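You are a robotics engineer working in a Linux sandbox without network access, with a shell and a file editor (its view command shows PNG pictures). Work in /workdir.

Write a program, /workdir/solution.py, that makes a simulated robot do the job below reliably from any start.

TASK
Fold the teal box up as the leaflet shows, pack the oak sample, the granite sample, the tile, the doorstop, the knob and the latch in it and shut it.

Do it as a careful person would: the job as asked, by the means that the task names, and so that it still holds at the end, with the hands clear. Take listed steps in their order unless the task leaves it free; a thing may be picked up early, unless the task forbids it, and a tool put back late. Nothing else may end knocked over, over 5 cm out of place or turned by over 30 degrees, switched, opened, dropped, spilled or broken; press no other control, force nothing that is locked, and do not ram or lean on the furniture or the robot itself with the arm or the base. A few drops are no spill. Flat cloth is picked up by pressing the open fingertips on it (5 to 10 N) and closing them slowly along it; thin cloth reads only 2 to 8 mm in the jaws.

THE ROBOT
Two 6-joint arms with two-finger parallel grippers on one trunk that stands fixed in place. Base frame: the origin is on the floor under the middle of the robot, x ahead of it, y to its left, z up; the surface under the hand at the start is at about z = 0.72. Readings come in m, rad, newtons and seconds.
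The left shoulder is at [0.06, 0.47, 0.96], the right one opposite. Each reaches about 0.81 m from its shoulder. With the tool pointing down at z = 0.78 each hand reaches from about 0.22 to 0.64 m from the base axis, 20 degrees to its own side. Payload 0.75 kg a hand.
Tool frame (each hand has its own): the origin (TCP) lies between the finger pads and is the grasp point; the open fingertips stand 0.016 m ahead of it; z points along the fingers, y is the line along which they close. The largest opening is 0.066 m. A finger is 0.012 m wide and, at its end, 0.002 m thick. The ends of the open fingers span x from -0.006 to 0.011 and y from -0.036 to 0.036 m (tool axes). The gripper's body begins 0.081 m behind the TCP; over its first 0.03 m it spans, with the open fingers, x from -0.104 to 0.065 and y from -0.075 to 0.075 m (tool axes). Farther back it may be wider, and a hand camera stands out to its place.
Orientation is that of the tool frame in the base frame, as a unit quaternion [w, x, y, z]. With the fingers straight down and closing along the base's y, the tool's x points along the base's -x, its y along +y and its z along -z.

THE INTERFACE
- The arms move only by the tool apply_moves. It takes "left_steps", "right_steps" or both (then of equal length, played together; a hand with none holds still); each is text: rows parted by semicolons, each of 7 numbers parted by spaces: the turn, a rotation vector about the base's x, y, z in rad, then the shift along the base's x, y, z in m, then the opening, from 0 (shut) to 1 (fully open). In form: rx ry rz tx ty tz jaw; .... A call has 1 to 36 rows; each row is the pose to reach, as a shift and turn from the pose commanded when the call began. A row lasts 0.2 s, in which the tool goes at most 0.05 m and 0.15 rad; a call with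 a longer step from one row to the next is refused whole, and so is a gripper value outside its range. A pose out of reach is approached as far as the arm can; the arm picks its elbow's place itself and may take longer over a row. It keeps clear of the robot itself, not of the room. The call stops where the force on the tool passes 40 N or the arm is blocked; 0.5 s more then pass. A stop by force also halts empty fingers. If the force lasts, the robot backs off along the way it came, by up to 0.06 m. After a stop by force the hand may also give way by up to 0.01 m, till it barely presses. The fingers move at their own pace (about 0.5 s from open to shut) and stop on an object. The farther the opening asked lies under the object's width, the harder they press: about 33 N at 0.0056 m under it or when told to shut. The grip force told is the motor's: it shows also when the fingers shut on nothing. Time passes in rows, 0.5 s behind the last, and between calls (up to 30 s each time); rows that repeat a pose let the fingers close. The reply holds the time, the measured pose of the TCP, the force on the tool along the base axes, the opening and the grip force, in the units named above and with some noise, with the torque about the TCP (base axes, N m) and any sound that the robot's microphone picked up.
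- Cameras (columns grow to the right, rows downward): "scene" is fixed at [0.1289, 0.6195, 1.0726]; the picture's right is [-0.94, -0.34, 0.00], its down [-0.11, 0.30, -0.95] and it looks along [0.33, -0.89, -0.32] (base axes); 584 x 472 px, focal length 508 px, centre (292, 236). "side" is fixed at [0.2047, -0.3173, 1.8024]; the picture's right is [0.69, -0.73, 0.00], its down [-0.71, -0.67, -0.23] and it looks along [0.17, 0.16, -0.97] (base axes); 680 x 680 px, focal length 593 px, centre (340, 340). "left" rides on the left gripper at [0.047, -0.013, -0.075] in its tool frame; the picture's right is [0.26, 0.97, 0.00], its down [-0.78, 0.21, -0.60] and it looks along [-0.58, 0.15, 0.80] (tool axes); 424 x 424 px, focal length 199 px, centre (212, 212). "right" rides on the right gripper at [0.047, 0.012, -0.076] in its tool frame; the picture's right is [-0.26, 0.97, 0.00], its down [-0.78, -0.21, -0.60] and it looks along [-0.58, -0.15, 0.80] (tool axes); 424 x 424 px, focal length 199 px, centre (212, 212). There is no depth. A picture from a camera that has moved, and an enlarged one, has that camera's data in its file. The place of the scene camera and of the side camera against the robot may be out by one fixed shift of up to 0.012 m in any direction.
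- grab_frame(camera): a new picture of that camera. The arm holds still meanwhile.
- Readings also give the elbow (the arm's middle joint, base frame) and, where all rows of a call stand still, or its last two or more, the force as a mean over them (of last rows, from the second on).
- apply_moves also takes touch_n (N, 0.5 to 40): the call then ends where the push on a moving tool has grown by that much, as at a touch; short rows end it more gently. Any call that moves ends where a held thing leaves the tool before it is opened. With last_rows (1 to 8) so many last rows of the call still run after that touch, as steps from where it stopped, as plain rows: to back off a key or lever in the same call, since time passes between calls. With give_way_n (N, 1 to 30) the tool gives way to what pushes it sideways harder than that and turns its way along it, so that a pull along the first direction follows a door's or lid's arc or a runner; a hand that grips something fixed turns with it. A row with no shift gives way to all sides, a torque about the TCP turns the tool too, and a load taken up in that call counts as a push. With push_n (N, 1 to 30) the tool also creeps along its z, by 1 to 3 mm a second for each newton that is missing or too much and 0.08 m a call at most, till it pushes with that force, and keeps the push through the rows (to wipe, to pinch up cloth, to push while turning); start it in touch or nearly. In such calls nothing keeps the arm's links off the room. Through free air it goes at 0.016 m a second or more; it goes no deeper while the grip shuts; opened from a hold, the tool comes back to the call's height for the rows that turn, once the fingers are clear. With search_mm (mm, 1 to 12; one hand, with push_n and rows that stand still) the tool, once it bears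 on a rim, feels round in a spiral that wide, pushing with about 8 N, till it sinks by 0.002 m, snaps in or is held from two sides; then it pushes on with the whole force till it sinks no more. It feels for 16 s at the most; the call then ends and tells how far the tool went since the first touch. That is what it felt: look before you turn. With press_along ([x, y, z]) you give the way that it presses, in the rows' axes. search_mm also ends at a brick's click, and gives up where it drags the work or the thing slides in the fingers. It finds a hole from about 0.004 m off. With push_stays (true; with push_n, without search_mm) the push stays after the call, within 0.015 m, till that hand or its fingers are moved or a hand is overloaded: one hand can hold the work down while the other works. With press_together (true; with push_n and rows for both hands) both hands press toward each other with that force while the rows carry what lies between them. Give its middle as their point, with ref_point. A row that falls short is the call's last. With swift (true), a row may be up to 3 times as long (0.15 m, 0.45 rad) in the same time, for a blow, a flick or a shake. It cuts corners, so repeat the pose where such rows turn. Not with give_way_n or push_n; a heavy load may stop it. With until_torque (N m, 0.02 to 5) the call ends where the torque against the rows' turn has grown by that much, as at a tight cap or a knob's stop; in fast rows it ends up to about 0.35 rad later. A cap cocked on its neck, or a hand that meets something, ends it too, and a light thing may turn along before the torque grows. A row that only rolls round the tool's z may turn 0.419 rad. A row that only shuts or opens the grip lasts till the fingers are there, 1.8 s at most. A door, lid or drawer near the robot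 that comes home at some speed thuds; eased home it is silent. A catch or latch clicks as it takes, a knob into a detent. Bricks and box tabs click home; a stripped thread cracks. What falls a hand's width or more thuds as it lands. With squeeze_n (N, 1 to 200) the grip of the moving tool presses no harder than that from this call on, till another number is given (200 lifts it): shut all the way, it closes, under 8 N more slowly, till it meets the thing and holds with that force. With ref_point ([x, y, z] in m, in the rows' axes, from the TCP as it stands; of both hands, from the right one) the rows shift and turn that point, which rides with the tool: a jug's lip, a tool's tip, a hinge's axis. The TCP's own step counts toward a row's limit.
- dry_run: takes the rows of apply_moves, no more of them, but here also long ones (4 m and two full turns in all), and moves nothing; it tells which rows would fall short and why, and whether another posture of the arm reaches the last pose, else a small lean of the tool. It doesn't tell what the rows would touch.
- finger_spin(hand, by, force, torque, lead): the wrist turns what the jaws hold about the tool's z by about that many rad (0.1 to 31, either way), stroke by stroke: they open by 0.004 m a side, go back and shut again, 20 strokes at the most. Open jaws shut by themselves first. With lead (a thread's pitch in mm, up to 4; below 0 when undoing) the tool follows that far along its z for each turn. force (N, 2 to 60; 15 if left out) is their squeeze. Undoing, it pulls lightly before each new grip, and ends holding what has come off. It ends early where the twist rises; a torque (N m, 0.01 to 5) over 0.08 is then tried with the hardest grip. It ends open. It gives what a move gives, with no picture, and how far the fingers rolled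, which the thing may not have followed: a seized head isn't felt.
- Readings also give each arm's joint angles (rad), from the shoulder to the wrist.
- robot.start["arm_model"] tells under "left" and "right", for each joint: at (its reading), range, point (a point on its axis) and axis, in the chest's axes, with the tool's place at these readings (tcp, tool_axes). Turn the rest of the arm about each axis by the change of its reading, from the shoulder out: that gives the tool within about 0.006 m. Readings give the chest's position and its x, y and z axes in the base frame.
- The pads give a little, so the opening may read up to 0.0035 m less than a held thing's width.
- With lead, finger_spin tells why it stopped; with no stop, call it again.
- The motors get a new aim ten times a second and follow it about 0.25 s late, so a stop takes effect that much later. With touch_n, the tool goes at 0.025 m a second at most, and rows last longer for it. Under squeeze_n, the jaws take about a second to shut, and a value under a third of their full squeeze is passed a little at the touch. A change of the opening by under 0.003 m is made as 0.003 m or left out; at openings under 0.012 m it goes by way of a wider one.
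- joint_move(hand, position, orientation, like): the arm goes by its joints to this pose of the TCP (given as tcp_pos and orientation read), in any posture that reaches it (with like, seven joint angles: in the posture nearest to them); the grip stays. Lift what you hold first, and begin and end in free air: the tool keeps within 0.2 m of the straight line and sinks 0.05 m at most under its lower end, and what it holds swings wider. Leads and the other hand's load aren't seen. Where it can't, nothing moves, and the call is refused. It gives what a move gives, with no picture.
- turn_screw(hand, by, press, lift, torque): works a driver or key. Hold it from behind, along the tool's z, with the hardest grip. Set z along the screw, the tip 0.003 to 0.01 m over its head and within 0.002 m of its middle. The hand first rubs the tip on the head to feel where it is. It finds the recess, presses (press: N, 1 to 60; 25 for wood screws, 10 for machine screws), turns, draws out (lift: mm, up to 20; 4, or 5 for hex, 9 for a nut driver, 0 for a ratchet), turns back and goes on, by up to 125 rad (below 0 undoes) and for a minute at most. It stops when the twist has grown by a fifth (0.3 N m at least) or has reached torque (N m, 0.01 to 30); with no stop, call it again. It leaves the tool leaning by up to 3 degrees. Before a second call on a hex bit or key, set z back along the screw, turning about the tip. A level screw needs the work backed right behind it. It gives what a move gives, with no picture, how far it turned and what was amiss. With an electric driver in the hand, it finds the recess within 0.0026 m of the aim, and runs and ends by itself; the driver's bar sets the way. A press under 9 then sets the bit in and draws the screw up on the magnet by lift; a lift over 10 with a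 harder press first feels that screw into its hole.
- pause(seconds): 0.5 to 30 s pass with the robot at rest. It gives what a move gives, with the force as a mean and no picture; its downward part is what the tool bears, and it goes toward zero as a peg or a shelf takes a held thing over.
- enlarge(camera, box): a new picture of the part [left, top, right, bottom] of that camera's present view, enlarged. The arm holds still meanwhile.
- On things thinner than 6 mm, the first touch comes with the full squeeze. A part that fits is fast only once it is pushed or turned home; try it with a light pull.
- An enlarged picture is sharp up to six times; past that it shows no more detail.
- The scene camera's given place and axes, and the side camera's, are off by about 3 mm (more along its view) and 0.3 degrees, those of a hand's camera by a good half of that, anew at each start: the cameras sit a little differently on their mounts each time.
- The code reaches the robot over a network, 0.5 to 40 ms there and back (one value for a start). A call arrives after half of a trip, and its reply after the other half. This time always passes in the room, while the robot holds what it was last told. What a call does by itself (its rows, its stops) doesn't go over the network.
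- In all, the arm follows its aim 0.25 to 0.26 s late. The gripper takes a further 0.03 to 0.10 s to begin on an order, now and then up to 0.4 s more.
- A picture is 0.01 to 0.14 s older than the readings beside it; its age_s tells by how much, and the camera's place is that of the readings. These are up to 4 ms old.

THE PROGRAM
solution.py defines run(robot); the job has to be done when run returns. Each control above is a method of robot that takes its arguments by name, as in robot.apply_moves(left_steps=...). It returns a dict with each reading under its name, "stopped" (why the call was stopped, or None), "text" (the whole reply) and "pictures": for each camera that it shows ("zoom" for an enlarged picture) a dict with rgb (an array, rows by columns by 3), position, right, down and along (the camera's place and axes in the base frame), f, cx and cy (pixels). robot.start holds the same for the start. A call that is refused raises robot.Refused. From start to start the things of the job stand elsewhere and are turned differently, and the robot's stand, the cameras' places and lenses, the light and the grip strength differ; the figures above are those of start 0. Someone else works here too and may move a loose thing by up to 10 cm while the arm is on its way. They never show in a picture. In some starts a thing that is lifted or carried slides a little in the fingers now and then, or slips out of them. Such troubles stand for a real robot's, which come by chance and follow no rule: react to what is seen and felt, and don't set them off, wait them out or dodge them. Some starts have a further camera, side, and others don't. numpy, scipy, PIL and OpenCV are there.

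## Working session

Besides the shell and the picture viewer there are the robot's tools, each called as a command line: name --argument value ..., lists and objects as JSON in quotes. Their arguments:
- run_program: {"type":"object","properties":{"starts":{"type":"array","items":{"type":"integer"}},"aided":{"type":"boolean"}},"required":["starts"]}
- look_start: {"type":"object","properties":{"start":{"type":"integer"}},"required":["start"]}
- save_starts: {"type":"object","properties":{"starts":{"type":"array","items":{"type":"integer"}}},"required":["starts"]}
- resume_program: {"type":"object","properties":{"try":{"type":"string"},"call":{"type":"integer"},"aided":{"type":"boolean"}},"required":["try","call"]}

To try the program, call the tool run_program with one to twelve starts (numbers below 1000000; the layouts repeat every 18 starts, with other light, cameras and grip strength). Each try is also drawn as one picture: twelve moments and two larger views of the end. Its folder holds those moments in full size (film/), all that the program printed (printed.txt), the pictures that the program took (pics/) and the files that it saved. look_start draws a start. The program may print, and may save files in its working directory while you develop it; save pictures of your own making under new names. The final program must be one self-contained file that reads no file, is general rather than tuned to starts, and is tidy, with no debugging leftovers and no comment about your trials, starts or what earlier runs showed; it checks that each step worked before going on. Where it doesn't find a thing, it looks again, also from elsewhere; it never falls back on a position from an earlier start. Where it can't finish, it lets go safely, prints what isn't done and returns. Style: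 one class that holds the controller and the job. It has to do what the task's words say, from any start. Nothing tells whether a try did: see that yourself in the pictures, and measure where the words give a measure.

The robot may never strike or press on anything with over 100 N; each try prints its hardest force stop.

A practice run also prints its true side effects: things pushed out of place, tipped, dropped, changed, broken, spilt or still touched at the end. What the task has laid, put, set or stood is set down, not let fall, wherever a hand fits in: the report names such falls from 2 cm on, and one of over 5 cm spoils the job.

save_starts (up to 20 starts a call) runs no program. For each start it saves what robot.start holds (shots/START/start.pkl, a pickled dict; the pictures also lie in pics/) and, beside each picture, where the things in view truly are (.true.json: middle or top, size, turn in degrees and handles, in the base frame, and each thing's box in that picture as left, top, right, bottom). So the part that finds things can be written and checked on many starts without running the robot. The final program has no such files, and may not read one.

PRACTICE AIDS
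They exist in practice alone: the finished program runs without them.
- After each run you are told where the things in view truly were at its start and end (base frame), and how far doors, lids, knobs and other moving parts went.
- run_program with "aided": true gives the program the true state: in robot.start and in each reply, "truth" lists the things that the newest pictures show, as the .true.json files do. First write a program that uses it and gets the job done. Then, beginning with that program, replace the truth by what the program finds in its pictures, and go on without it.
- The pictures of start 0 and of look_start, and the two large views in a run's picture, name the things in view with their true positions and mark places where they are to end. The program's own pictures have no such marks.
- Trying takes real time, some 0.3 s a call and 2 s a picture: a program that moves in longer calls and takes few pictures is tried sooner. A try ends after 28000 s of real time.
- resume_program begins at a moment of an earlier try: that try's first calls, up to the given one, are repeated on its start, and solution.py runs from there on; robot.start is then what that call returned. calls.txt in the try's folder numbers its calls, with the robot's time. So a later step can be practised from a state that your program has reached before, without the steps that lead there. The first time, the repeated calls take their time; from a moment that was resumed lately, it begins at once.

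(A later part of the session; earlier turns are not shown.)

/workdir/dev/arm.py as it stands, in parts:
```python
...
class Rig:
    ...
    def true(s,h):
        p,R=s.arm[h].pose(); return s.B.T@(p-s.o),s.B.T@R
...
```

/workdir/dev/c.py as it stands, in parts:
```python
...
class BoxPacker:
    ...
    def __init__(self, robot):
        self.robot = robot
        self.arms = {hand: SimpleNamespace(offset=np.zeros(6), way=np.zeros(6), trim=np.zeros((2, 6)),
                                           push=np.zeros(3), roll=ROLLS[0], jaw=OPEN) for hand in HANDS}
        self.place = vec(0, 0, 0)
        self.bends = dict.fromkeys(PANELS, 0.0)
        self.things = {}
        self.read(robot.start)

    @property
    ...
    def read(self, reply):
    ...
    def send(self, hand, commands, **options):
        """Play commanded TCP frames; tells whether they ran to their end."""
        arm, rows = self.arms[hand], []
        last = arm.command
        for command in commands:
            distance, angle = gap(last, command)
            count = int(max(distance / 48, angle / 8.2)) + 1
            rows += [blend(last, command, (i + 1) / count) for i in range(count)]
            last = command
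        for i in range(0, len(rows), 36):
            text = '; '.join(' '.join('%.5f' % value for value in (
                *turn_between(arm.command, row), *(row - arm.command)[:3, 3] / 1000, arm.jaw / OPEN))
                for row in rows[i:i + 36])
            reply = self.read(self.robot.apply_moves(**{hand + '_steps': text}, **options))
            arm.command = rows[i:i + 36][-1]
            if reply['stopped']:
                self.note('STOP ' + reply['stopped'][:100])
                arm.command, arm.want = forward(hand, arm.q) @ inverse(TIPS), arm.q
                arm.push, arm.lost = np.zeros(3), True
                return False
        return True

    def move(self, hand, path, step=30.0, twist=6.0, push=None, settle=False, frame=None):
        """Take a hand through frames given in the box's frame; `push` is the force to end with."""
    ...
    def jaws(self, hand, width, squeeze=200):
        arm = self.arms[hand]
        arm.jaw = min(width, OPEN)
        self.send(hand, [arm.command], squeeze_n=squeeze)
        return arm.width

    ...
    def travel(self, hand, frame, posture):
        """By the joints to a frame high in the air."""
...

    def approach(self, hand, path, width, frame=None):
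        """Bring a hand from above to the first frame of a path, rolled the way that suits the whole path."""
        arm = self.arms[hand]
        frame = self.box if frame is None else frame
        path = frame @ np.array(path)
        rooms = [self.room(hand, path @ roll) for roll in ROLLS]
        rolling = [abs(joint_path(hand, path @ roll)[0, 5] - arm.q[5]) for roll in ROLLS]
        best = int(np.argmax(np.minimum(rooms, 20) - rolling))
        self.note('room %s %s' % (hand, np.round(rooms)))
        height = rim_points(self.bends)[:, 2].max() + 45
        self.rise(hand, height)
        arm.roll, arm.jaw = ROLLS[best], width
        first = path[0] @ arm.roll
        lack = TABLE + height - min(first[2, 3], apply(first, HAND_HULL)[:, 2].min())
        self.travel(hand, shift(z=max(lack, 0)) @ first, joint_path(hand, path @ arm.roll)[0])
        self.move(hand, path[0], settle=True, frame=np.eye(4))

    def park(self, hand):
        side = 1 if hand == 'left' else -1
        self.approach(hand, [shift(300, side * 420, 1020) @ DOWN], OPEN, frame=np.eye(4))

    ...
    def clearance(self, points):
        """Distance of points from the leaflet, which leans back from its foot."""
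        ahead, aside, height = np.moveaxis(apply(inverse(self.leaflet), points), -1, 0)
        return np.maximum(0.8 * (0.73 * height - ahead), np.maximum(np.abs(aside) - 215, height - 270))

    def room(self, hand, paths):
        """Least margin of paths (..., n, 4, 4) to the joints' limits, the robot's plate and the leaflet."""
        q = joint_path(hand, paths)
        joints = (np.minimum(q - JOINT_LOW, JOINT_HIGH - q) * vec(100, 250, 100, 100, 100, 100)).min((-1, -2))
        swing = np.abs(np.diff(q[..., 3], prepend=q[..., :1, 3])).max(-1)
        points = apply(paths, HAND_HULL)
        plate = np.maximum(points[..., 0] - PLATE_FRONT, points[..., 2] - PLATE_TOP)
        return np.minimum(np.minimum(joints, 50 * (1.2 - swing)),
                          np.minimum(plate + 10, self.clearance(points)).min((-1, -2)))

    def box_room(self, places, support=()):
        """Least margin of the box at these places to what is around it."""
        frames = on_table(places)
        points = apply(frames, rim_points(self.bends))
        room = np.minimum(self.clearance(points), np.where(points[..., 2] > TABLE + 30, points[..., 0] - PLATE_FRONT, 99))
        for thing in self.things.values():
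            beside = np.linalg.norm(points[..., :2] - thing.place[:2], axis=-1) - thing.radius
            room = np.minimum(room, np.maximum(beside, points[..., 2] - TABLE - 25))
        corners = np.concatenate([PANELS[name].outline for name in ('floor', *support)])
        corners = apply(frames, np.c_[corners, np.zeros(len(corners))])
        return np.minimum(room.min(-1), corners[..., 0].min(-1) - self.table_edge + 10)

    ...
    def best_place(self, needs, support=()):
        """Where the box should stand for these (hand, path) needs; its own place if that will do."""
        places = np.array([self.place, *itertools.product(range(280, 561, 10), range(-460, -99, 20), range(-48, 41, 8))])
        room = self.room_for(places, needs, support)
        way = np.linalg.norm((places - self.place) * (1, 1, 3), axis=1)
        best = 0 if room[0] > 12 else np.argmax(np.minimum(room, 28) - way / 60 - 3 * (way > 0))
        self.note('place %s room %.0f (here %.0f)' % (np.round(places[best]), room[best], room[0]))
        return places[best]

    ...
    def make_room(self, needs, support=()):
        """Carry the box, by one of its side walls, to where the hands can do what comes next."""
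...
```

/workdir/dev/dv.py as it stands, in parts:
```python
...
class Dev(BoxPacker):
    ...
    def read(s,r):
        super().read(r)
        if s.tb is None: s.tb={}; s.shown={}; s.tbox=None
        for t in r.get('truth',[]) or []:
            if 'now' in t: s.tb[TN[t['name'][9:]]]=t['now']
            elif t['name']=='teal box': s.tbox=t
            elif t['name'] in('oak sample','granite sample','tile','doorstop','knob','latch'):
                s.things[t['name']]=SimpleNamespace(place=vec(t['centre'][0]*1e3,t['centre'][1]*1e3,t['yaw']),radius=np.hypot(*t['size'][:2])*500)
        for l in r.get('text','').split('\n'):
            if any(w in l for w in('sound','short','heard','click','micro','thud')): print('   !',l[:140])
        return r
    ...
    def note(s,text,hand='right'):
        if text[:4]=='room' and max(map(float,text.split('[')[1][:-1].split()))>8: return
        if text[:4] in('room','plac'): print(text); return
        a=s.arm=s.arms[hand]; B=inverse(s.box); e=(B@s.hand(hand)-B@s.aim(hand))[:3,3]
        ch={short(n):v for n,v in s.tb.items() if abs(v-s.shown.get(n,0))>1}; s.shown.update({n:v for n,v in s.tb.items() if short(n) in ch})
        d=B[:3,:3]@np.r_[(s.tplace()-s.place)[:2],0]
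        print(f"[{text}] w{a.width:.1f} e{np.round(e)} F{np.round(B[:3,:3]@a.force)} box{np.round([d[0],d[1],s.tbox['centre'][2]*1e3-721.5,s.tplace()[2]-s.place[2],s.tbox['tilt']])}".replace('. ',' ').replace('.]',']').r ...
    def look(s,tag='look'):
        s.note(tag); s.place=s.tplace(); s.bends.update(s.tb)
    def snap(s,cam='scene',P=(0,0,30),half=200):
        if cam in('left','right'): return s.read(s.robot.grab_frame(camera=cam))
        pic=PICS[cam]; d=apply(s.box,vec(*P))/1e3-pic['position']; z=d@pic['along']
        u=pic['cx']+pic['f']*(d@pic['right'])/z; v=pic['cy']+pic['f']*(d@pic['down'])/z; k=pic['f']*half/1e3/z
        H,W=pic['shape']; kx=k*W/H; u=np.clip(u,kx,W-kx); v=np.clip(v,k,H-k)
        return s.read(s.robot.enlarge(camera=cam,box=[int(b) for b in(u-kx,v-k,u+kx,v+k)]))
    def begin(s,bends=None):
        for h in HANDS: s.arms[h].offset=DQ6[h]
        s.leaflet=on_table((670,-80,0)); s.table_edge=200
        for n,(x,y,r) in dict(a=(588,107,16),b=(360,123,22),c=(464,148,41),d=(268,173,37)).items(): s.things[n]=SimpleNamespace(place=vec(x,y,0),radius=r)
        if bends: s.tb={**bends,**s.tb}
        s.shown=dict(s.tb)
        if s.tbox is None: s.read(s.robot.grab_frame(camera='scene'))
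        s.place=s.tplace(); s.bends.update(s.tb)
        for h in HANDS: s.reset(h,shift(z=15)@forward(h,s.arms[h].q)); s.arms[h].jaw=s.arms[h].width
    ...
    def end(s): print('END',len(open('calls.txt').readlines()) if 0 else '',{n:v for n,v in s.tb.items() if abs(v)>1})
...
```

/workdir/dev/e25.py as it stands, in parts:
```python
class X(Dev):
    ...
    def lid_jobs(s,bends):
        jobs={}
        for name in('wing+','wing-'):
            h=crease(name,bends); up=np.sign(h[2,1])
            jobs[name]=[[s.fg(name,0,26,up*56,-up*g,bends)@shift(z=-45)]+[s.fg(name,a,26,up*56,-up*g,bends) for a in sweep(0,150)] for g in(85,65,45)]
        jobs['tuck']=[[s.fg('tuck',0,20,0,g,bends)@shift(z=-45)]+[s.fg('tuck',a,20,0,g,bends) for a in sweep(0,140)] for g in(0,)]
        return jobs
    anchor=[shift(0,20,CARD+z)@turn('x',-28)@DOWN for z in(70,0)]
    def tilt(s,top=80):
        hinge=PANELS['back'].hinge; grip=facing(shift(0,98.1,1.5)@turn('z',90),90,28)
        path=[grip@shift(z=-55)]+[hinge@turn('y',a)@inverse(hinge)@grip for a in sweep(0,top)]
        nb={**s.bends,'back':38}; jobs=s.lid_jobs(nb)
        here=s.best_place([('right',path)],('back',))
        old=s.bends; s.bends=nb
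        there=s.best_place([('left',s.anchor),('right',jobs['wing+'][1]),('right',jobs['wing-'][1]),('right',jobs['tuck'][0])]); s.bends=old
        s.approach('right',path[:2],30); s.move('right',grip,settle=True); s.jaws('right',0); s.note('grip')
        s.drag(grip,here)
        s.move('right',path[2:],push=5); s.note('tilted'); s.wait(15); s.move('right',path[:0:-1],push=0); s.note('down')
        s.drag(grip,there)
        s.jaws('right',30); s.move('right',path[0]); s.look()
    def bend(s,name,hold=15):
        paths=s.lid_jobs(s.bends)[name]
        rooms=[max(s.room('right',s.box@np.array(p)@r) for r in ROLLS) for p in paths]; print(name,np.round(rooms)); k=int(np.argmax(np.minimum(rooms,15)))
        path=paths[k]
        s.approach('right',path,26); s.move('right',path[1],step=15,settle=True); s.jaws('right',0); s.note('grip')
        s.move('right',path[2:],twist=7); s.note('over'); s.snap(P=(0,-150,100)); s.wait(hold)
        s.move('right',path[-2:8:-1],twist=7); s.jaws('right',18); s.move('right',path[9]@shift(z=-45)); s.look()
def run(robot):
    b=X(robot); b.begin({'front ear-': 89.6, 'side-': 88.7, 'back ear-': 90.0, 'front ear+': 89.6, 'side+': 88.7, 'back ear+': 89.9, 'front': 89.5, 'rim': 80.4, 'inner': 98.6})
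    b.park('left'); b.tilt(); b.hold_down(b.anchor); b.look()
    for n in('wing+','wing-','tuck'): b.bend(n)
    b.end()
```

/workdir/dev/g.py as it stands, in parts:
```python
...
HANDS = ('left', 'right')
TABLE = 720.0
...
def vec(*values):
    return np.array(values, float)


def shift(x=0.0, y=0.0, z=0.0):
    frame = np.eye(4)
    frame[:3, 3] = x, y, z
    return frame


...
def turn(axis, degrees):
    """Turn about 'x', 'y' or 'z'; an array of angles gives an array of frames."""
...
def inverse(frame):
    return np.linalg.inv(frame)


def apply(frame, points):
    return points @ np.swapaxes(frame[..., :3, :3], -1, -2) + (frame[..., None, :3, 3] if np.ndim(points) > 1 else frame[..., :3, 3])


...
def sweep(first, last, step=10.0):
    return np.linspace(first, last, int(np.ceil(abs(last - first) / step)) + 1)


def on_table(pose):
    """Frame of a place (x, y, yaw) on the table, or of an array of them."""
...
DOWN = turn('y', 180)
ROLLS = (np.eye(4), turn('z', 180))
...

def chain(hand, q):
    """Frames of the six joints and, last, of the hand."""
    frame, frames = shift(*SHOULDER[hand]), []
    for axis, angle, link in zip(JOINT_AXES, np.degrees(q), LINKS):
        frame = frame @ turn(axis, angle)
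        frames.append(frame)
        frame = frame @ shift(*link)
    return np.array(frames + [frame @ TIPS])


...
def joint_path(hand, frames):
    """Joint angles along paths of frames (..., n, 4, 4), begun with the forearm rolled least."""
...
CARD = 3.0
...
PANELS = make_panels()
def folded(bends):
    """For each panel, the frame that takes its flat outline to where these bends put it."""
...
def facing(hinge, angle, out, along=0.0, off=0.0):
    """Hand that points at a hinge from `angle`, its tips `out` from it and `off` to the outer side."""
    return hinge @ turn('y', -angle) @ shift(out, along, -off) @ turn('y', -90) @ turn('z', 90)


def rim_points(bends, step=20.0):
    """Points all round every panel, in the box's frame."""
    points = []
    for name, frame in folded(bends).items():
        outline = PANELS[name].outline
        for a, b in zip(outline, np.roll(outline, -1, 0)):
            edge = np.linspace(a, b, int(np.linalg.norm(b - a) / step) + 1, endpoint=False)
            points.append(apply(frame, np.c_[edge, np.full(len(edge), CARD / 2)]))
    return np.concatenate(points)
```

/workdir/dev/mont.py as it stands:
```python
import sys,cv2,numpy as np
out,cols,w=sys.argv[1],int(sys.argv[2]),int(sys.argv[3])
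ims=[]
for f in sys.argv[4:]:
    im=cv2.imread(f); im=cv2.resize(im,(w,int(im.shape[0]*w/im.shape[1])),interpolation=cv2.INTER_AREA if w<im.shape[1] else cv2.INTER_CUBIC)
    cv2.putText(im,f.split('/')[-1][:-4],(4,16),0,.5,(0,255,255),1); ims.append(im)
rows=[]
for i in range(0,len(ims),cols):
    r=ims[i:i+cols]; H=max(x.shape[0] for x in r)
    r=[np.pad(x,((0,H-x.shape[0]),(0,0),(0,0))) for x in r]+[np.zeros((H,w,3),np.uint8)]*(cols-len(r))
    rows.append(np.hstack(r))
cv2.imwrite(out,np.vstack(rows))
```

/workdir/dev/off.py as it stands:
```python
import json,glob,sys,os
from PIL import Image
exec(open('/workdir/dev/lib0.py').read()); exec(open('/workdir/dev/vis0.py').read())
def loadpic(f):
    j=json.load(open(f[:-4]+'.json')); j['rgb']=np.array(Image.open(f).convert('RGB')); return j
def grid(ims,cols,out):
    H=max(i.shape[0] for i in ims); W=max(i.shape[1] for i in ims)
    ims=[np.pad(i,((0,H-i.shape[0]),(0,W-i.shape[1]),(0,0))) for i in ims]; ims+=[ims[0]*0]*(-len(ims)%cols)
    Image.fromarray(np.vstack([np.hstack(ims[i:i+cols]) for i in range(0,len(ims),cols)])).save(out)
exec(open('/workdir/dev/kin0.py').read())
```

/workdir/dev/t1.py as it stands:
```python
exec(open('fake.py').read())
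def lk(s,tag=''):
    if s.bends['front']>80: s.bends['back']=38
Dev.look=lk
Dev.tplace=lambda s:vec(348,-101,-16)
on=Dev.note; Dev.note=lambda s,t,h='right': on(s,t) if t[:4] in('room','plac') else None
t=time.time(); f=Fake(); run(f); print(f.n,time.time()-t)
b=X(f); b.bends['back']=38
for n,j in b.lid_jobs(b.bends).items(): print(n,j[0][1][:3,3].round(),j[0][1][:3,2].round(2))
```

```bash
cd /workdir
cd dev; cat items.py; python3 - <<'E'
import json,glob,numpy as np
N=('oak sample','granite sample','tile','doorstop','knob','latch')
for st in range(18):
    T={}
    for f in glob.glob(f'../shots/{st}/pics/*.true.json'):
        j=json.load(open(f)); j=j if isinstance(j,list) else j.get('things',j)
        for t in j: T[t['name']]=t
    out=[]
    for n in N:
        if n not in T: out.append('?'); continue
        c=np.array(T[n]['centre'][:2])*1e3; dl=c-(60,470); dr=c-(60,-470); d=min((dl,dr),key=np.linalg.norm)
        a=(T[n]['yaw']-np.degrees(np.arctan2(d[1],d[0]))+90)%180-90
        out.append(f"{n[:2]}({c[0]:.0f},{c[1]:.0f}) {'L' if d is dl else 'R'}{np.linalg.norm(d):.0f}"+(f"/{abs(a):.0f}" if n not in('doorstop','knob') else ''))
    print(st,' '.join(out),[k for k in T if k not in N and 'teal' not in k])
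print({n:T[n]['size'] for n in N}); print(T['latch'])
E
```

```text
exec(open('off.py').read())
for st in range(18):
    T={}
    for f in glob.glob(f'../shots/{st}/pics/*.true.json'):
        for t in json.load(open(f))['things']: T[t['name']]=t
    L=sorted([(t['centre'][1],t['centre'][0],n[:2]) for n,t in T.items() if n in('oak sample','granite sample','tile','doorstop','knob','latch')])
    b=T['teal box']
    print(st,'box %.2f %.2f %d |'%(*b['centre'][:2],(b['yaw']+360)%360-180),' '.join('%s(%.2f,%.2f)'%(n,x,y) for y,x,n in L))
0 oa(353,124) L453/2 gr(447,144) L506/80 ti(473,2) L624/34 do(322,-50) R495 kn(556,-50) R650 la(618,115) L661/71 []
1 oa(311,-78) R465/62 gr(558,80) L633/41 ti(412,80) L525/56 do(423,-55) R551 kn(254,62) L452 la(524,-24) R644/27 []
2 oa(418,23) L573/49 gr(293,130) L412/59 ti(504,-48) R613/50 do(263,44) L472 kn(416,110) L506 la(314,-68) R476/85 []
3 oa(277,293) L280/70 gr(437,394) L385/38 ti(593,184) L605/70 do(347,387) L299 kn(327,209) L373 la(418,268) L411/15 []
4 oa(491,-29) R617/78 gr(238,51) L455/83 ti(431,186) L467/14 do(583,-36) R680 kn(415,103) L511 la(355,-17) R541/51 ['sample box leaflet']
5 oa(373,221) L400/29 gr(613,169) L630/74 ti(476,220) L485/10 do(562,71) L641 kn(304,282) L308 la(423,123) L502/58 []
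6 oa(268,173) L363/12 gr(565,218) L564/73 ti(437,289) L418/65 do(360,123) L459 kn(588,107) L641 la(464,148) L517/31 []
7 oa(396,89) L508/30 gr(506,188) L528/60 ti(527,22) L647/68 do(277,30) L491 kn(600,-50) R684 la(285,139) L400/71 []
8 oa(264,211) L330/48 gr(286,102) L432/85 ti(423,148) L485/55 do(483,235) L484 kn(409,263) L406 la(546,55) L639/11 []
9 oa(293,35) L493/16 gr(595,-75) R665/1 ti(540,150) L577/36 do(435,-13) R591 kn(291,142) L401 la(590,37) L684/31 []
10 oa(431,28) L577/12 gr(464,131) L527/32 ti(595,255) L577/32 do(317,102) L449 kn(385,285) L374 la(638,92) L691/77 []
11 oa(390,74) L515/43 gr(578,-38) R674/49 ti(417,190) L454/68 do(280,11) L509 kn(530,160) L563 la(268,98) L426/27 []
12 oa(517,-16) R644/37 gr(381,88) L499/30 ti(590,135) L627/81 do(272,23) L495 kn(400,258) L401 la(299,174) L380/54 []
13 oa(314,245) L339/5 gr(413,164) L467/42 ti(571,258) L553/36 do(332,104) L456 kn(638,171) L651 la(508,180) L534/39 []
14 oa(413,267) L407/47 gr(392,109) L490/7 ti(658,203) L655/71 do(255,69) L446 kn(419,196) L452 la(272,233) L318/64 []
15 oa(210,167) L338/16 gr(458,76) L560/39 ti(440,-22) R587/40 do(232,8) L493 kn(569,3) L691 la(503,-203) R517/37 []
16 oa(448,240) L451/74 gr(538,23) L654/15 ti(602,108) L652/13 do(269,156) L377 kn(438,8) L597 la(454,100) L540/50 []
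17 oa(415,-27) R568/66 gr(420,156) L478/15 ti(591,223) L586/20 do(422,50) L554 kn(640,118) L678 la(532,132) L581/51 []
{'oak sample': [0.06, 0.042, 0.018], 'granite sample': [0.06, 0.042, 0.018], 'tile': [0.06, 0.042, 0.018], 'doorstop': [0.044, 0.044, 0.022], 'knob': [0.032, 0.032, 0.022], 'latch': [0.069, 0.044, 0.02]}
{'name': 'latch', 'centre': [0.532, 0.132, 0.73], 'size': [0.069, 0.044, 0.02], 'yaw': -165.0, 'tilt': 0, 'foot_top_z': [0.72, 0.74], 'box': [151, 170, 175, 204]}
```

```bash
cd /workdir; cat dev/vis0.py dev/off.py; ls runs/005_start6/pics | head -60
```

```text
import cv2
THICK=0.003
def mirror(poly): return [(-x,y) for x,y in poly][::-1]
def sym(half): return half+mirror(half)
def _panels():
    P={'floor':(None,None,None,sym([(96.5,-101.5),(96.5,101.5)])),
       'front':('floor',(0,101.5),(0,1),sym([(96.5,101.5),(98,107),(98,150.5)])),
       'rim':('front',(0,150.5),(0,1),sym([(93.8,150.5),(93.8,157.3)])),
       'inner':('rim',(0,157.3),(0,1),sym([(93.8,157.3),(91,203.5),(71,203.5),(69,206.3),(38,206.3),(36,203.5)])),
       'back':('floor',(0,-101.5),(0,-1),sym([(96.3,-151),(96.3,-101.5)])),
       'lid':('back',(0,-151),(0,-1),sym([(92.5,-344),(92.5,-151)])),
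       'tuck':('lid',(0,-343),(0,-1),sym([(75.5,-385),(86,-343)]))}
    half={'side':('floor',(96.5,0),(1,0),[(96.5,-99),(145.5,-99),(145.5,99),(96.5,99)]),
          'fear':('side',(0,98.2),(0,1),[(100,98.2),(143.7,98.2),(143.7,136.5),(134.5,157),(100,157)]),
          'bear':('side',(0,-98.2),(0,-1),[(100,-155),(134.3,-155),(143.5,-135.5),(143.5,-98.2),(100,-98.2)]),
          'wing':('lid',(91,0),(1,0),[(91,-337.5),(133,-321.5),(133,-202),(122,-181),(114,-170.5),(107,-164),(100,-160),(91,-157.5)])}
    for n,(par,h,d,poly) in half.items():
        for s,k in(('+',1),('-',-1)):
            P[n+s]=(par+s if par=='side' else par,(k*h[0],h[1]),(k*d[0],d[1]),poly if k>0 else mirror(poly))
    return {n:(par,h and A(h[0],h[1],THICK*500)/1000,d and A(d[1],-d[0],0),np.array(poly)/1000) for n,(par,h,d,poly) in P.items()}
PANELS=_panels()
def frames(ang):
    F={}
    for n,(par,h,ax,_) in PANELS.items():
        if par is None: F[n]=(np.eye(3),np.zeros(3)); continue
        R=rv(ax*np.radians(ang.get(n,0.))); Rp,tp=F[par]
        F[n]=(Rp@R,tp+Rp@(h-R@h))
    return F
def _samples(step=0.004):
    pts=[];tan=[];own=[]
    for i,(n,(_,_,_,poly)) in enumerate(PANELS.items()):
        for a,b in zip(poly,np.roll(poly,-1,0)):
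            L=np.linalg.norm(b-a)
            if L<0.006: continue
            k=max(1,int(L/step)-1)
            for t in (np.arange(k)+1)/(k+1):
                for z in(0,THICK):
                    pts.append([*(a+t*(b-a)),z]);tan.append([*(b-a)/L,0]);own.append(i)
    return np.array(pts),np.array(tan),np.array(own)
EDGE,EDGE_DIR,EDGE_OF=_samples()
class Cam:
    def __init__(s,pic):
        s.rgb=pic['rgb']; s.p=np.array(pic['position'],float); s.f=pic['f']; s.c=A(pic['cx'],pic['cy'])-.5
        s.R=Rot.from_matrix(np.array([pic['right'],pic['down'],pic['along']],float).T).as_matrix()
    def moved(s,d,about):
        import copy; o=copy.copy(s); Q=rv(d[3:]); o.R=Q@s.R; o.p=about+d[:3]+Q@(s.p-about); return o
    def proj(s,P):
        q=(P-s.p)@s.R
        return s.c+s.f*q[...,:2]/np.maximum(q[...,2:],1e-3),q[...,2]
    def ray(s,uv):
        uv=np.asarray(uv,float); return np.concatenate([(uv-s.c)/s.f,np.ones(uv.shape[:-1]+(1,))],-1)@s.R.T
    def on_plane(s,uv,z):
        d=s.ray(uv); return s.p+d*((z-s.p[2])/d[...,2])[...,None]
def world_frames(pose,ang):
    B=rz(pose[2]); o=A(pose[0],pose[1],.72)
    return [(B@R,o+B@t) for R,t in frames(ang).values()]
def place(F,P,own):
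    R=np.array([f[0] for f in F]); t=np.array([f[1] for f in F])
    return np.einsum('nij,nj->ni',R[own],P)+t[own]
def inside(poly,q):
    a=poly[:,None,:]; b=np.roll(poly,-1,0)[:,None,:]
    with np.errstate(divide='ignore',invalid='ignore'):
        x=a[...,0]+(q[:,1]-a[...,1])*(b[...,0]-a[...,0])/(b[...,1]-a[...,1])
    return (((a[...,1]>q[:,1])!=(b[...,1]>q[:,1]))&(q[:,0]<x)).sum(0)%2==1
def hits(F,o,d):
    """depth of the nearest panel along rays o+t d, and which"""
    best=np.full(len(d),np.inf); who=np.full(len(d),-1)
    for i,((R,t),pan) in enumerate(zip(F,PANELS.values())):
        ol=(o-t)@R; dl=d@R
        for z in(0,THICK):
            with np.errstate(divide='ignore',invalid='ignore'): k=(z-ol[2])/dl[:,2]
            m=(k>0)&(k<best); 
            if m.any():
                m[m]=inside(pan[3],ol[:2]+k[m,None]*dl[m,:2]); best[m]=k[m]; who[m]=i
    return best,who
def sample(img,uv): return cv2.remap(img,uv[...,0].astype('f'),uv[...,1].astype('f'),cv2.INTER_LINEAR,borderMode=cv2.BORDER_REPLICATE)
def tealness(rgb):
    f=cv2.GaussianBlur(rgb.astype('f'),(0,0),.7)
    return (f[...,1]-f[...,0])/(f[...,1]+f[...,0]+20),f
def outline(cam,F):
    P=place(F,EDGE,EDGE_OF); uv,z=cam.proj(P)
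    u2,_=cam.proj(place(F,EDGE+1e-4*EDGE_DIR,EDGE_OF)); t=u2-uv; t/=np.linalg.norm(t,axis=1,keepdims=True)+1e-12
    n=t[:,::-1]*[1,-1]
    H,W=cam.rgb.shape[:2]
    ok=(z>.02)&(uv>3).all(1)&(uv[:,0]<W-4)&(uv[:,1]<H-4)
    idx=np.flatnonzero(ok); uv=uv[idx]; n=n[idx]
    a=hits(F,cam.p,cam.ray(uv+.05*n))[1]>=0; b=hits(F,cam.p,cam.ray(uv-.05*n))[1]>=0
    n[a]*=-1; k=a!=b
    idx,uv,n=idx[k],uv[k],n[k]
    # top and bottom edge of one place: keep the outer
    d=np.full(len(EDGE),np.nan); full,_=cam.proj(P)
    k=((uv-full[idx^1])*n).sum(1)>=0
    idx,uv,n=idx[k],uv[k],n[k]
    k=np.ones(len(idx),bool)
    for o in(1.5,3.5): k&=hits(F,cam.p,cam.ray(uv+o*n))[1]<0
    return idx[k],uv[k],n[k]
def match(cam,F,reach):
    if not hasattr(cam,'teal'): cam.teal,cam.img=tealness(cam.rgb)
    idx,uv,n=outline(cam,F)
    if not len(idx): return idx,uv,n
    s=np.arange(-reach-3,reach+3.01,.5); line=uv[:,None]+s[:,None]*n[:,None]
    T=sample(cam.teal,line); C=sample(cam.img,line)
    G=C[...,1]-C[...,0]; V=C.max(-1); wood=(C[...,0]-C[...,2])/(C[...,0]+C[...,2]+20)
    k=5
    score=(G[:,k-2:-k-2]-G[:,k+2:len(s)-k+2])*(T[:,:-2*k]>.12)*(T[:,2*k:]<.03)*((V[:,2*k:]>55)|(wood[:,2*k:]>.2))
    score=score*np.exp(-.5*(s[k:-k]/reach)**2)
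    j=score.argmax(1); good=score.max(1)>6; j=j+k; r=np.arange(len(j))
    win=G[r[:,None],j[:,None]+np.arange(-k,k+1)]; dg=np.maximum(win[:,:-1]-win[:,1:],0)**2
    off=s[j]+(dg*(np.arange(-k,k)+.5)*.5).sum(1)/(dg.sum(1)+1e-9)
    return idx[good],(uv+off[:,None]*n)[good],n[good]
def fit(cams,abouts,pose,ang,free={},pose_sd=(1e-5,1e-5,1e-3),cam_sd=(.01,3.),reaches=(25,15,8,5,3,2,2)):
    names=list(free); nc=len(cams)
    for c in cams:
        if not hasattr(c,'teal'): c.teal,c.img=tealness(c.rgb)
    sd=np.concatenate([pose_sd,[free[n] for n in names]]+[[cam_sd[0]]*3+[np.radians(cam_sd[1])]*3]*nc)
    x=np.zeros(len(sd)); m=3+len(names)
    def unpack(x):
        y=x*sd; a=dict(ang)
        for n,v in zip(names,y[3:m]): a[n]=a.get(n,0)+v
        return np.array(pose)+y[:3],a,[c.moved(y[m+6*i:m+6*i+6],abouts[i]) for i,c in enumerate(cams)]
    for reach in reaches:
        p,a,cs=unpack(x); F=world_frames(p,a); M=[match(c,F,reach) for c in cs]
        def res(x):
            p,a,cs=unpack(x); F=world_frames(p,a)
            return np.concatenate([((c.proj(place(F,EDGE[i],EDGE_OF[i]))[0]-uv)*n).sum(1) for c,(i,uv,n) in zip(cs,M)])
        r=res(x); J=np.array([(res(x+1e-3*e)-r)/1e-3 for e in np.eye(len(x))]).T; dx=np.zeros(len(x))
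        for _ in range(6):
            w=1/(1+((r+J@dx)/(reach*.3))**2)/(1+reach*.3)**2
            Hs=J.T@(w[:,None]*J)+np.eye(len(x)); dx=-np.linalg.solve(Hs,J.T@(w*r)+x)
        x=x+dx
    r=res(x); p,a,cs=unpack(x)
    return dict(pose=p,ang=a,cams=cs,d=(x*sd)[m:].reshape(-1,6),n=int((abs(r)<1).sum()),N=len(r),rms=float(np.sqrt(np.mean(np.minimum(r**2,4)))) if len(r) else 9,M=M,r=r,sd=np.sqrt(np.diag(np.linalg.inv(Hs)))*sd)
def draw(cam,pose,ang,M=None,k=2):
    im=cv2.resize(cam.rgb,None,fx=k,fy=k,interpolation=cv2.INTER_CUBIC); F=world_frames(pose,ang)
    P=place(F,EDGE,EDGE_OF); uv,z=cam.proj(P); d=P-cam.p; vis=(hits(F,cam.p,d)[0]>.995)&(z>.02)
    for u in uv[vis]:
        if abs(u).max()<3000: cv2.circle(im,tuple(np.round((u+.5)*k-.5).astype(int)),0,(255,0,0),-1)
    if M is not None:
        for u in M[1]: cv2.circle(im,tuple(np.round((u+.5)*k-.5).astype(int)),1,(255,255,0),-1)
    return im
import json,glob,sys,os
from PIL import Image
exec(open('/workdir/dev/lib0.py').read()); exec(open('/workdir/dev/vis0.py').read())
def loadpic(f):
    j=json.load(open(f[:-4]+'.json')); j['rgb']=np.array(Image.open(f).convert('RGB')); return j
def grid(ims,cols,out):
    H=max(i.shape[0] for i in ims); W=max(i.shape[1] for i in ims)
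    ims=[np.pad(i,((0,H-i.shape[0]),(0,W-i.shape[1]),(0,0))) for i in ims]; ims+=[ims[0]*0]*(-len(ims)%cols)
    Image.fromarray(np.vstack([np.hstack(ims[i:i+cols]) for i in range(0,len(ims),cols)])).save(out)
exec(open('/workdir/dev/kin0.py').read())
000_left.json
000_left.png
000_right.json
000_right.png
000_scene.json
000_scene.png
000_side.json
000_side.png
002_right.json
002_right.png
004_right.json
004_right.png
006_right.json
006_right.png
009_right.json
009_right.png
011_right.json
011_right.png
014_right.json
014_right.png
016_right.json
016_right.png
019_right.json
019_right.png
021_right.json
021_right.png
024_right.json
024_right.png
026_right.json
026_right.png
029_right.json
029_right.png
031_right.json
031_right.png
033_right.json
033_right.png
036_right.json
036_right.png
038_right.json
038_right.png
042_left.json
042_left.png
044_left.json
044_left.png
047_left.json
047_left.png
049_left.json
049_left.png
052_left.json
052_left.png
054_left.json
054_left.png
```

```bash
cd /workdir
python3 - <<'E'
import json,glob,numpy as np,cv2
ims=[]
for st in (0,3,5,7,9,10,13,14,16,17,1000,5003):
    f=f'shots/{st}/pics/'; p=glob.glob(f+'*left.png')[0]
    ims.append(p)
print(' '.join(ims))
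import subprocess; subprocess.run(['python3','dev/mont.py','m.png','4','380']+ims)
E
```

```text
shots/0/pics/000_left.png shots/3/pics/000_left.png shots/5/pics/000_left.png shots/7/pics/000_left.png shots/9/pics/000_left.png shots/10/pics/000_left.png shots/13/pics/000_left.png shots/14/pics/000_left.png shots/16/pics/000_left.png shots/17/pics/000_left.png shots/1000/pics/000_left.png shots/5003/pics/000_left.png
```

View /workdir/m.png

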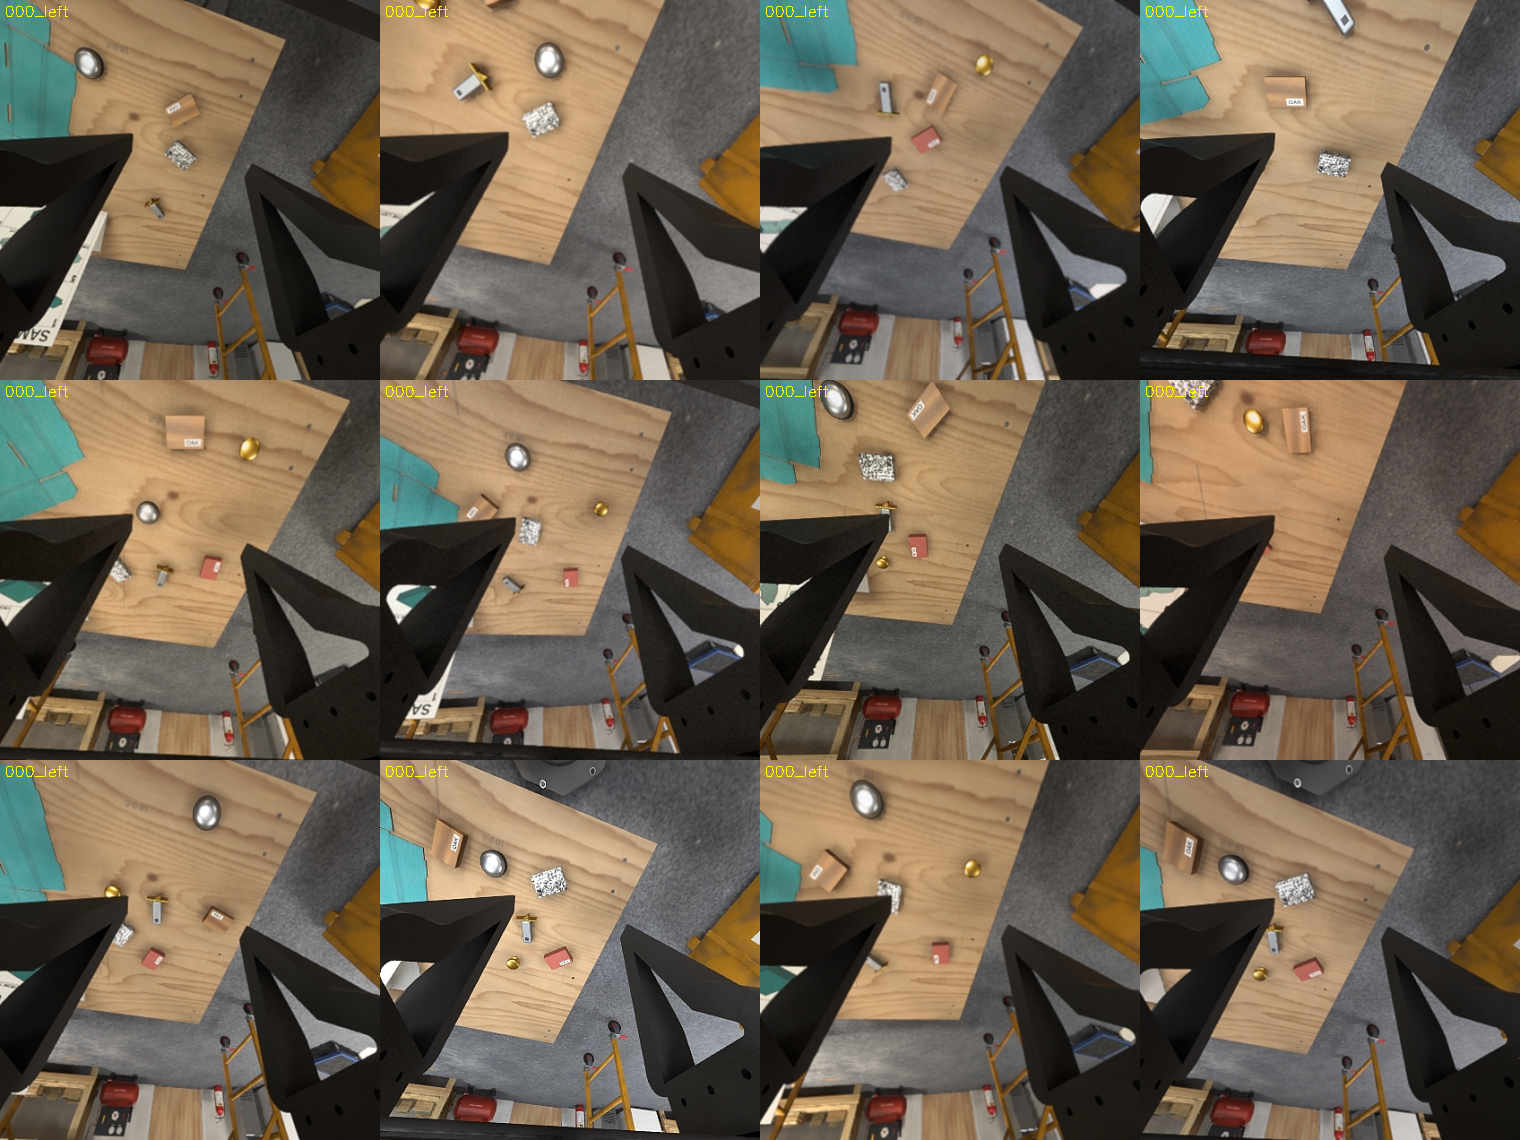

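```bash
cd /workdir/dev; python3 - <<'E'
s=open('g.py').read()
s=s.replace('''def chain(hand, q):''','''def hand_gap(frames, width, points):
    """For each hand frame, how far the nearest of these points stays from the hand."""
    x, y, z = np.moveaxis(apply(inverse(frames), points), -1, 0)
    y, back = np.abs(y), -z
    finger = np.maximum.reduce([np.abs(x) - 7 - 0.31 * back, y - width / 2 - 2 - 0.36 * back,
                                width / 2 + 0.07 * back - y, z, back - 96])
    rail = np.maximum.reduce([np.abs(x) - 65, y - 75, 96 - back, back - 128])
    wrist = np.maximum.reduce([np.abs(x + 25) - 85, y - 35, 96 - back, back - 240])
    return np.minimum(finger, np.minimum(rail, wrist)).min(-1)


def chain(hand, q):''')
s=s.replace('''def rim_points(bends, step=20.0):''','''def along_outline(outline, step, height):
    edges = [np.linspace(a, b, int(np.linalg.norm(b - a) / step) + 1, endpoint=False)
             for a, b in zip(outline, np.roll(outline, -1, 0))]
    return np.insert(np.concatenate(edges), 2, height, axis=1)


def rim_points(bends, step=20.0):''')
a=s.index('    points = []\n    for name, frame in folded')
b=s.index('    return np.concatenate(points)')
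s=s[:a]+'''    return np.concatenate([apply(frame, along_outline(PANELS[name].outline, step, CARD / 2))
                           for name, frame in folded(bends).items()])'''+s[b+len('    return np.concatenate(points)'):]
s=s.rstrip()+'''


# ---------------------------------------------------------------- the things to pack
def oblong(length, width, middle=0.0):
    return np.array([(middle + x * length / 2, y * width / 2) for x, y in ((-1, -1), (1, -1), (1, 1), (-1, 1))])


def disc(diameter):
    angles = np.radians(np.arange(0, 360, 20))
    return diameter / 2 * np.c_[np.cos(angles), np.sin(angles)]


def kind(shape, outline, width, height):
    return SimpleNamespace(shape=shape, outline=outline, width=width, height=height,
                           radius=np.linalg.norm(outline, axis=1).max())


KINDS = {'oak sample': kind('block', oblong(60, 42), 42, 18), 'granite sample': kind('block', oblong(60, 42), 42, 18),
         'tile': kind('block', oblong(60, 42), 42, 18), 'doorstop': kind('doorstop', disc(44), 44, 22),
         'knob': kind('knob', disc(32), 32, 22), 'latch': kind('latch', oblong(69, 44), 20, 20)}
SLOTS = (('block', -48, 50), ('block', -48, -54), ('block', 48, 50), ('knob', 50, -8), ('doorstop', 48, -58),
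         ('latch', 0, -2))


'''
open('g.py','w').write(s)
s=open('c.py').read()
s=s.replace("""            if reply['stopped']:
                self.note('STOP ' + reply['stopped'][:100])""","""            if reply['stopped'] or 'out of reach' in reply['text']:
                self.note('STOP ' + str(reply['stopped'])[:100])""")
s=s.replace("""        for thing in self.things.values():
            beside = np.linalg.norm(points[..., :2] - thing.place[:2], axis=-1) - thing.radius
""","""        for name, place in self.things.items():
            beside = np.linalg.norm(points[..., :2] - place[:2], axis=-1) - KINDS[name].radius
""")
s=s.replace("""        return np.minimum(np.minimum(joints, 50 * (1.2 - swing)),
                          np.minimum(plate + 10, self.clearance(points)).min((-1, -2)))""","""        around = np.minimum.reduce([plate + 10, self.clearance(points), points[..., 2] - TABLE + 5])
        return np.minimum.reduce([joints, 50 * (1.2 - swing), around.min((-1, -2))])""")
s=s.replace("        self.things = {}\n","        self.things = {}\n        self.packed = {}\n")
open('c.py','w').write(s)
s=open('dv.py').read()
s=s.replace("s.things[t['name']]=SimpleNamespace(place=vec(t['centre'][0]*1e3,t['centre'][1]*1e3,t['yaw']),radius=np.hypot(*t['size'][:2])*500)","s.tt[t['name']]=t")
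s=s.replace("s.tb={}; s.shown={}; s.tbox=None","s.tb={}; s.shown={}; s.tbox=None; s.tt={}")
s=s.replace("        for n,(x,y,r) in dict(a=(588,107,16),b=(360,123,22),c=(464,148,41),d=(268,173,37)).items(): s.things[n]=SimpleNamespace(place=vec(x,y,0),radius=r)\n","        s.things={n:vec(*p) for n,p in {'knob':(588,107,0),'doorstop':(360,123,0),'latch':(464,148,172),'oak sample':(268,173,-67),'granite sample':(565,218,-100),'tile':(437,289,39)}.items()}\n")
open('dv.py','w').write(s)
E
cat > p.py <<'E'
    # ------------------------------------------------------------ packing
    def obstacles(self, but=None):
        """Points along the edges of the box and round the tops of the things."""
        points = [apply(self.box, rim_points(self.bends, 6))]
        for name, place in self.things.items():
            if name != but:
                points.append(apply(on_table(place), along_outline(KINDS[name].outline, 6, KINDS[name].height)))
        return np.concatenate(points)

    @staticmethod
    def thing_grip(place, lean, height=0.0):
        """The fingers lie against a thing's long sides; the hand leans along it."""
        return on_table(place) @ shift(z=11.5 + height) @ turn('y', lean) @ DOWN @ shift(z=6)

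    def usable(self, hand, grip, width, points):
        """Margin of a grip that is come to from above, for either roll of the hand."""
        paths = np.array([[shift(z=60) @ grip @ roll, grip @ roll] for roll in ROLLS])
        rooms = self.room(hand, paths)
        if rooms.max() < 0:
            return rooms
        return np.minimum(rooms, 2 * hand_gap(paths[:, 1], width, points) + 6)

    def plan_packing(self, name):
        """The best hand, grip and free slot for a thing."""
        shape, place, points = KINDS[name].shape, self.things[name], self.obstacles(name)
        yaws = range(0, 360, 20) if shape in ('knob', 'doorstop') else (place[2], place[2] + 180)
        best, plan = -np.inf, None
        for hand in HANDS:
            sets = []
            for slot, yaw, lean in itertools.product(SLOTS, (90, -90), (0, 10, 20, 30)):
                if slot[0] == shape and slot not in self.packed.values():
                    goal = vec(*apply(self.box, vec(*slot[1:], 0))[:2], self.place[2] + yaw)
                    grip = self.thing_grip(goal, lean, CARD)
                    sets.append((self.usable(hand, grip, KINDS[name].width + 6, points), lean, slot, grip))
            for yaw, lean in itertools.product(yaws, (0, 10, 20, 30, 40)):
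                grip = self.thing_grip(vec(*place[:2], yaw), lean)
                rooms = self.usable(hand, grip, KINDS[name].width + 20, points)
                for set_rooms, set_lean, slot, set_grip in sets:
                    room = np.minimum(rooms, set_rooms)
                    score = min(room.max(), 16) - lean / 8 - abs(lean - set_lean) / 2
                    if room.max() > 4 and abs(lean - set_lean) <= 20 and score > best:
                        roll = ROLLS[room.argmax()]
                        best, plan = score, SimpleNamespace(hand=hand, take=grip @ roll, put=set_grip @ roll, slot=slot)
        return plan

    def pack_thing(self, name, plan):
        hand, base, width = plan.hand, np.eye(4), KINDS[name].width
        self.approach(hand, [shift(z=45) @ plan.take, plan.take], width + 22, base, rolls=ROLLS[:1])
        self.move(hand, plan.take, step=15, settle=True, frame=base)
        self.jaws(hand, 0, squeeze=25)
        self.note('took ' + name, hand)
        self.move(hand, shift(z=75) @ plan.take, frame=base)
        self.travel(hand, shift(z=75) @ plan.put, joint_path(hand, plan.put[None])[0])
        self.move(hand, shift(z=25) @ plan.put, step=15, settle=True, frame=base)
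        self.move(hand, plan.put, step=8, push=3, frame=base)
        self.note('put ' + name, hand)
        self.jaws(hand, self.arms[hand].width + 9)
        self.move(hand, shift(z=75) @ plan.put, step=20, push=0, frame=base)
        self.packed[name] = plan.slot
        self.things[name] = vec(*apply(self.box, vec(*plan.slot[1:], 0))[:2], self.place[2] + 90)

E
python3 - <<'E'
s=open('c.py').read()
s=s.replace("def approach(self, hand, path, width, frame=None):","def approach(self, hand, path, width, frame=None, rolls=ROLLS):")
s=s.replace("rooms = [self.room(hand, path @ roll) for roll in ROLLS]\n        rolling = [abs(joint_path(hand, path @ roll)[0, 5] - arm.q[5]) for roll in ROLLS]","rooms = [self.room(hand, path @ roll) for roll in rolls]\n        rolling = [abs(joint_path(hand, path @ roll)[0, 5] - arm.q[5]) for roll in rolls]")
s=s.replace("arm.roll, arm.jaw = ROLLS[best], width","arm.roll, arm.jaw = rolls[best], width")
s=s.replace("        self.travel(hand, shift(z=max(lack, 0)) @ first,","        while lack > 1 and self.room(hand, shift(z=lack) @ first[None]) < 0:\n            lack -= 10\n        self.travel(hand, shift(z=max(lack, 0)) @ first,")
open('c.py','w').write(s)
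s=open('e25.py').read()
s=s[:s.index('def run')]
s=s.replace("def tilt(s,top=80)","def tilt(s,top=92)").replace("'back':38","'back':30").replace("[('left',s.anchor),('right',jobs['wing+'][1]),('right',jobs['wing-'][1]),","[('right',jobs['wing+'][0]),('right',jobs['wing-'][0]),").replace("sweep(0,150)","sweep(0,170)").replace("sweep(0,140)","sweep(0,150)")
s+='''
def run(robot):
    b=X(robot); b.begin({'front ear-': 89.6, 'side-': 88.7, 'back ear-': 90.0, 'front ear+': 89.6, 'side+': 88.7, 'back ear+': 89.9, 'front': 89.5, 'rim': 80.4, 'inner': 98.6})
    b.park('left'); b.tilt()
    for n in('wing+','wing-','tuck'): b.bend(n)
    g=[facing(shift(x,y,3)@turn('z',90),70,8) for x in(-48,48) for y in(-54,50)]
    b.make_room([('left',[k@turn('z',90) for k in g])]); b.park('right')
    for n in KINDS:
        plan=b.plan_packing(n)
        if plan is None: print('no plan',n); continue
        b.pack_thing(n,plan); b.look()
    b.park('left'); b.snap(P=(0,-50,30)); b.read(robot.grab_frame(camera='side'))
    for n,t in b.tt.items(): print(n,apply(inverse(b.box),np.array(t['centre'])*1e3).round(),t['tilt'],b.packed.get(n))
    b.end()
'''
open('e26.py','w').write(s)
E
./mk g.py c.py j.py p.py dv.py e26.py; sed -i "s/s.bends\['back'\]=38/s.bends['back']=30/; /^b=X/,\$d" t1.py; python3 t1.py
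```

```text
place [ 348. -101.  -16.] room 24 (here 24)
place [ 360. -100.    8.] room 31 (here -40)
wing+ [ 55.  -2. -62.]
wing- [ 34.   6. -24.]
tuck [31.]
place [ 310. -100.   32.] room -16 (here -50)
room left [7.]
no plan granite sample
no plan tile
END  {'front ear-': 89.6, 'side-': 88.7, 'back ear-': 90.0, 'front ear+': 89.6, 'side+': 88.7, 'back ear+': 89.9, 'front': 89.5, 'rim': 80.4, 'inner': 98.6}
113 3.854275703430176
```

```bash
cd /workdir/dev; sed -i 's/range(-460, -99, 20)/range(-460, 41, 20)/' c.py; ./mk g.py c.py j.py p.py dv.py e26.py; python3 t1.py
```

```text
place [ 348. -101.  -16.] room 24 (here 24)
place [ 360. -100.    8.] room 31 (here -40)
wing+ [ 55.  -2. -62.]
wing- [ 34.   6. -24.]
tuck [31.]
place [340. -40.   8.] room 22 (here -50)
END  {'front ear-': 89.6, 'side-': 88.7, 'back ear-': 90.0, 'front ear+': 89.6, 'side+': 88.7, 'back ear+': 89.9, 'front': 89.5, 'rim': 80.4, 'inner': 98.6}
139 4.969614028930664
```

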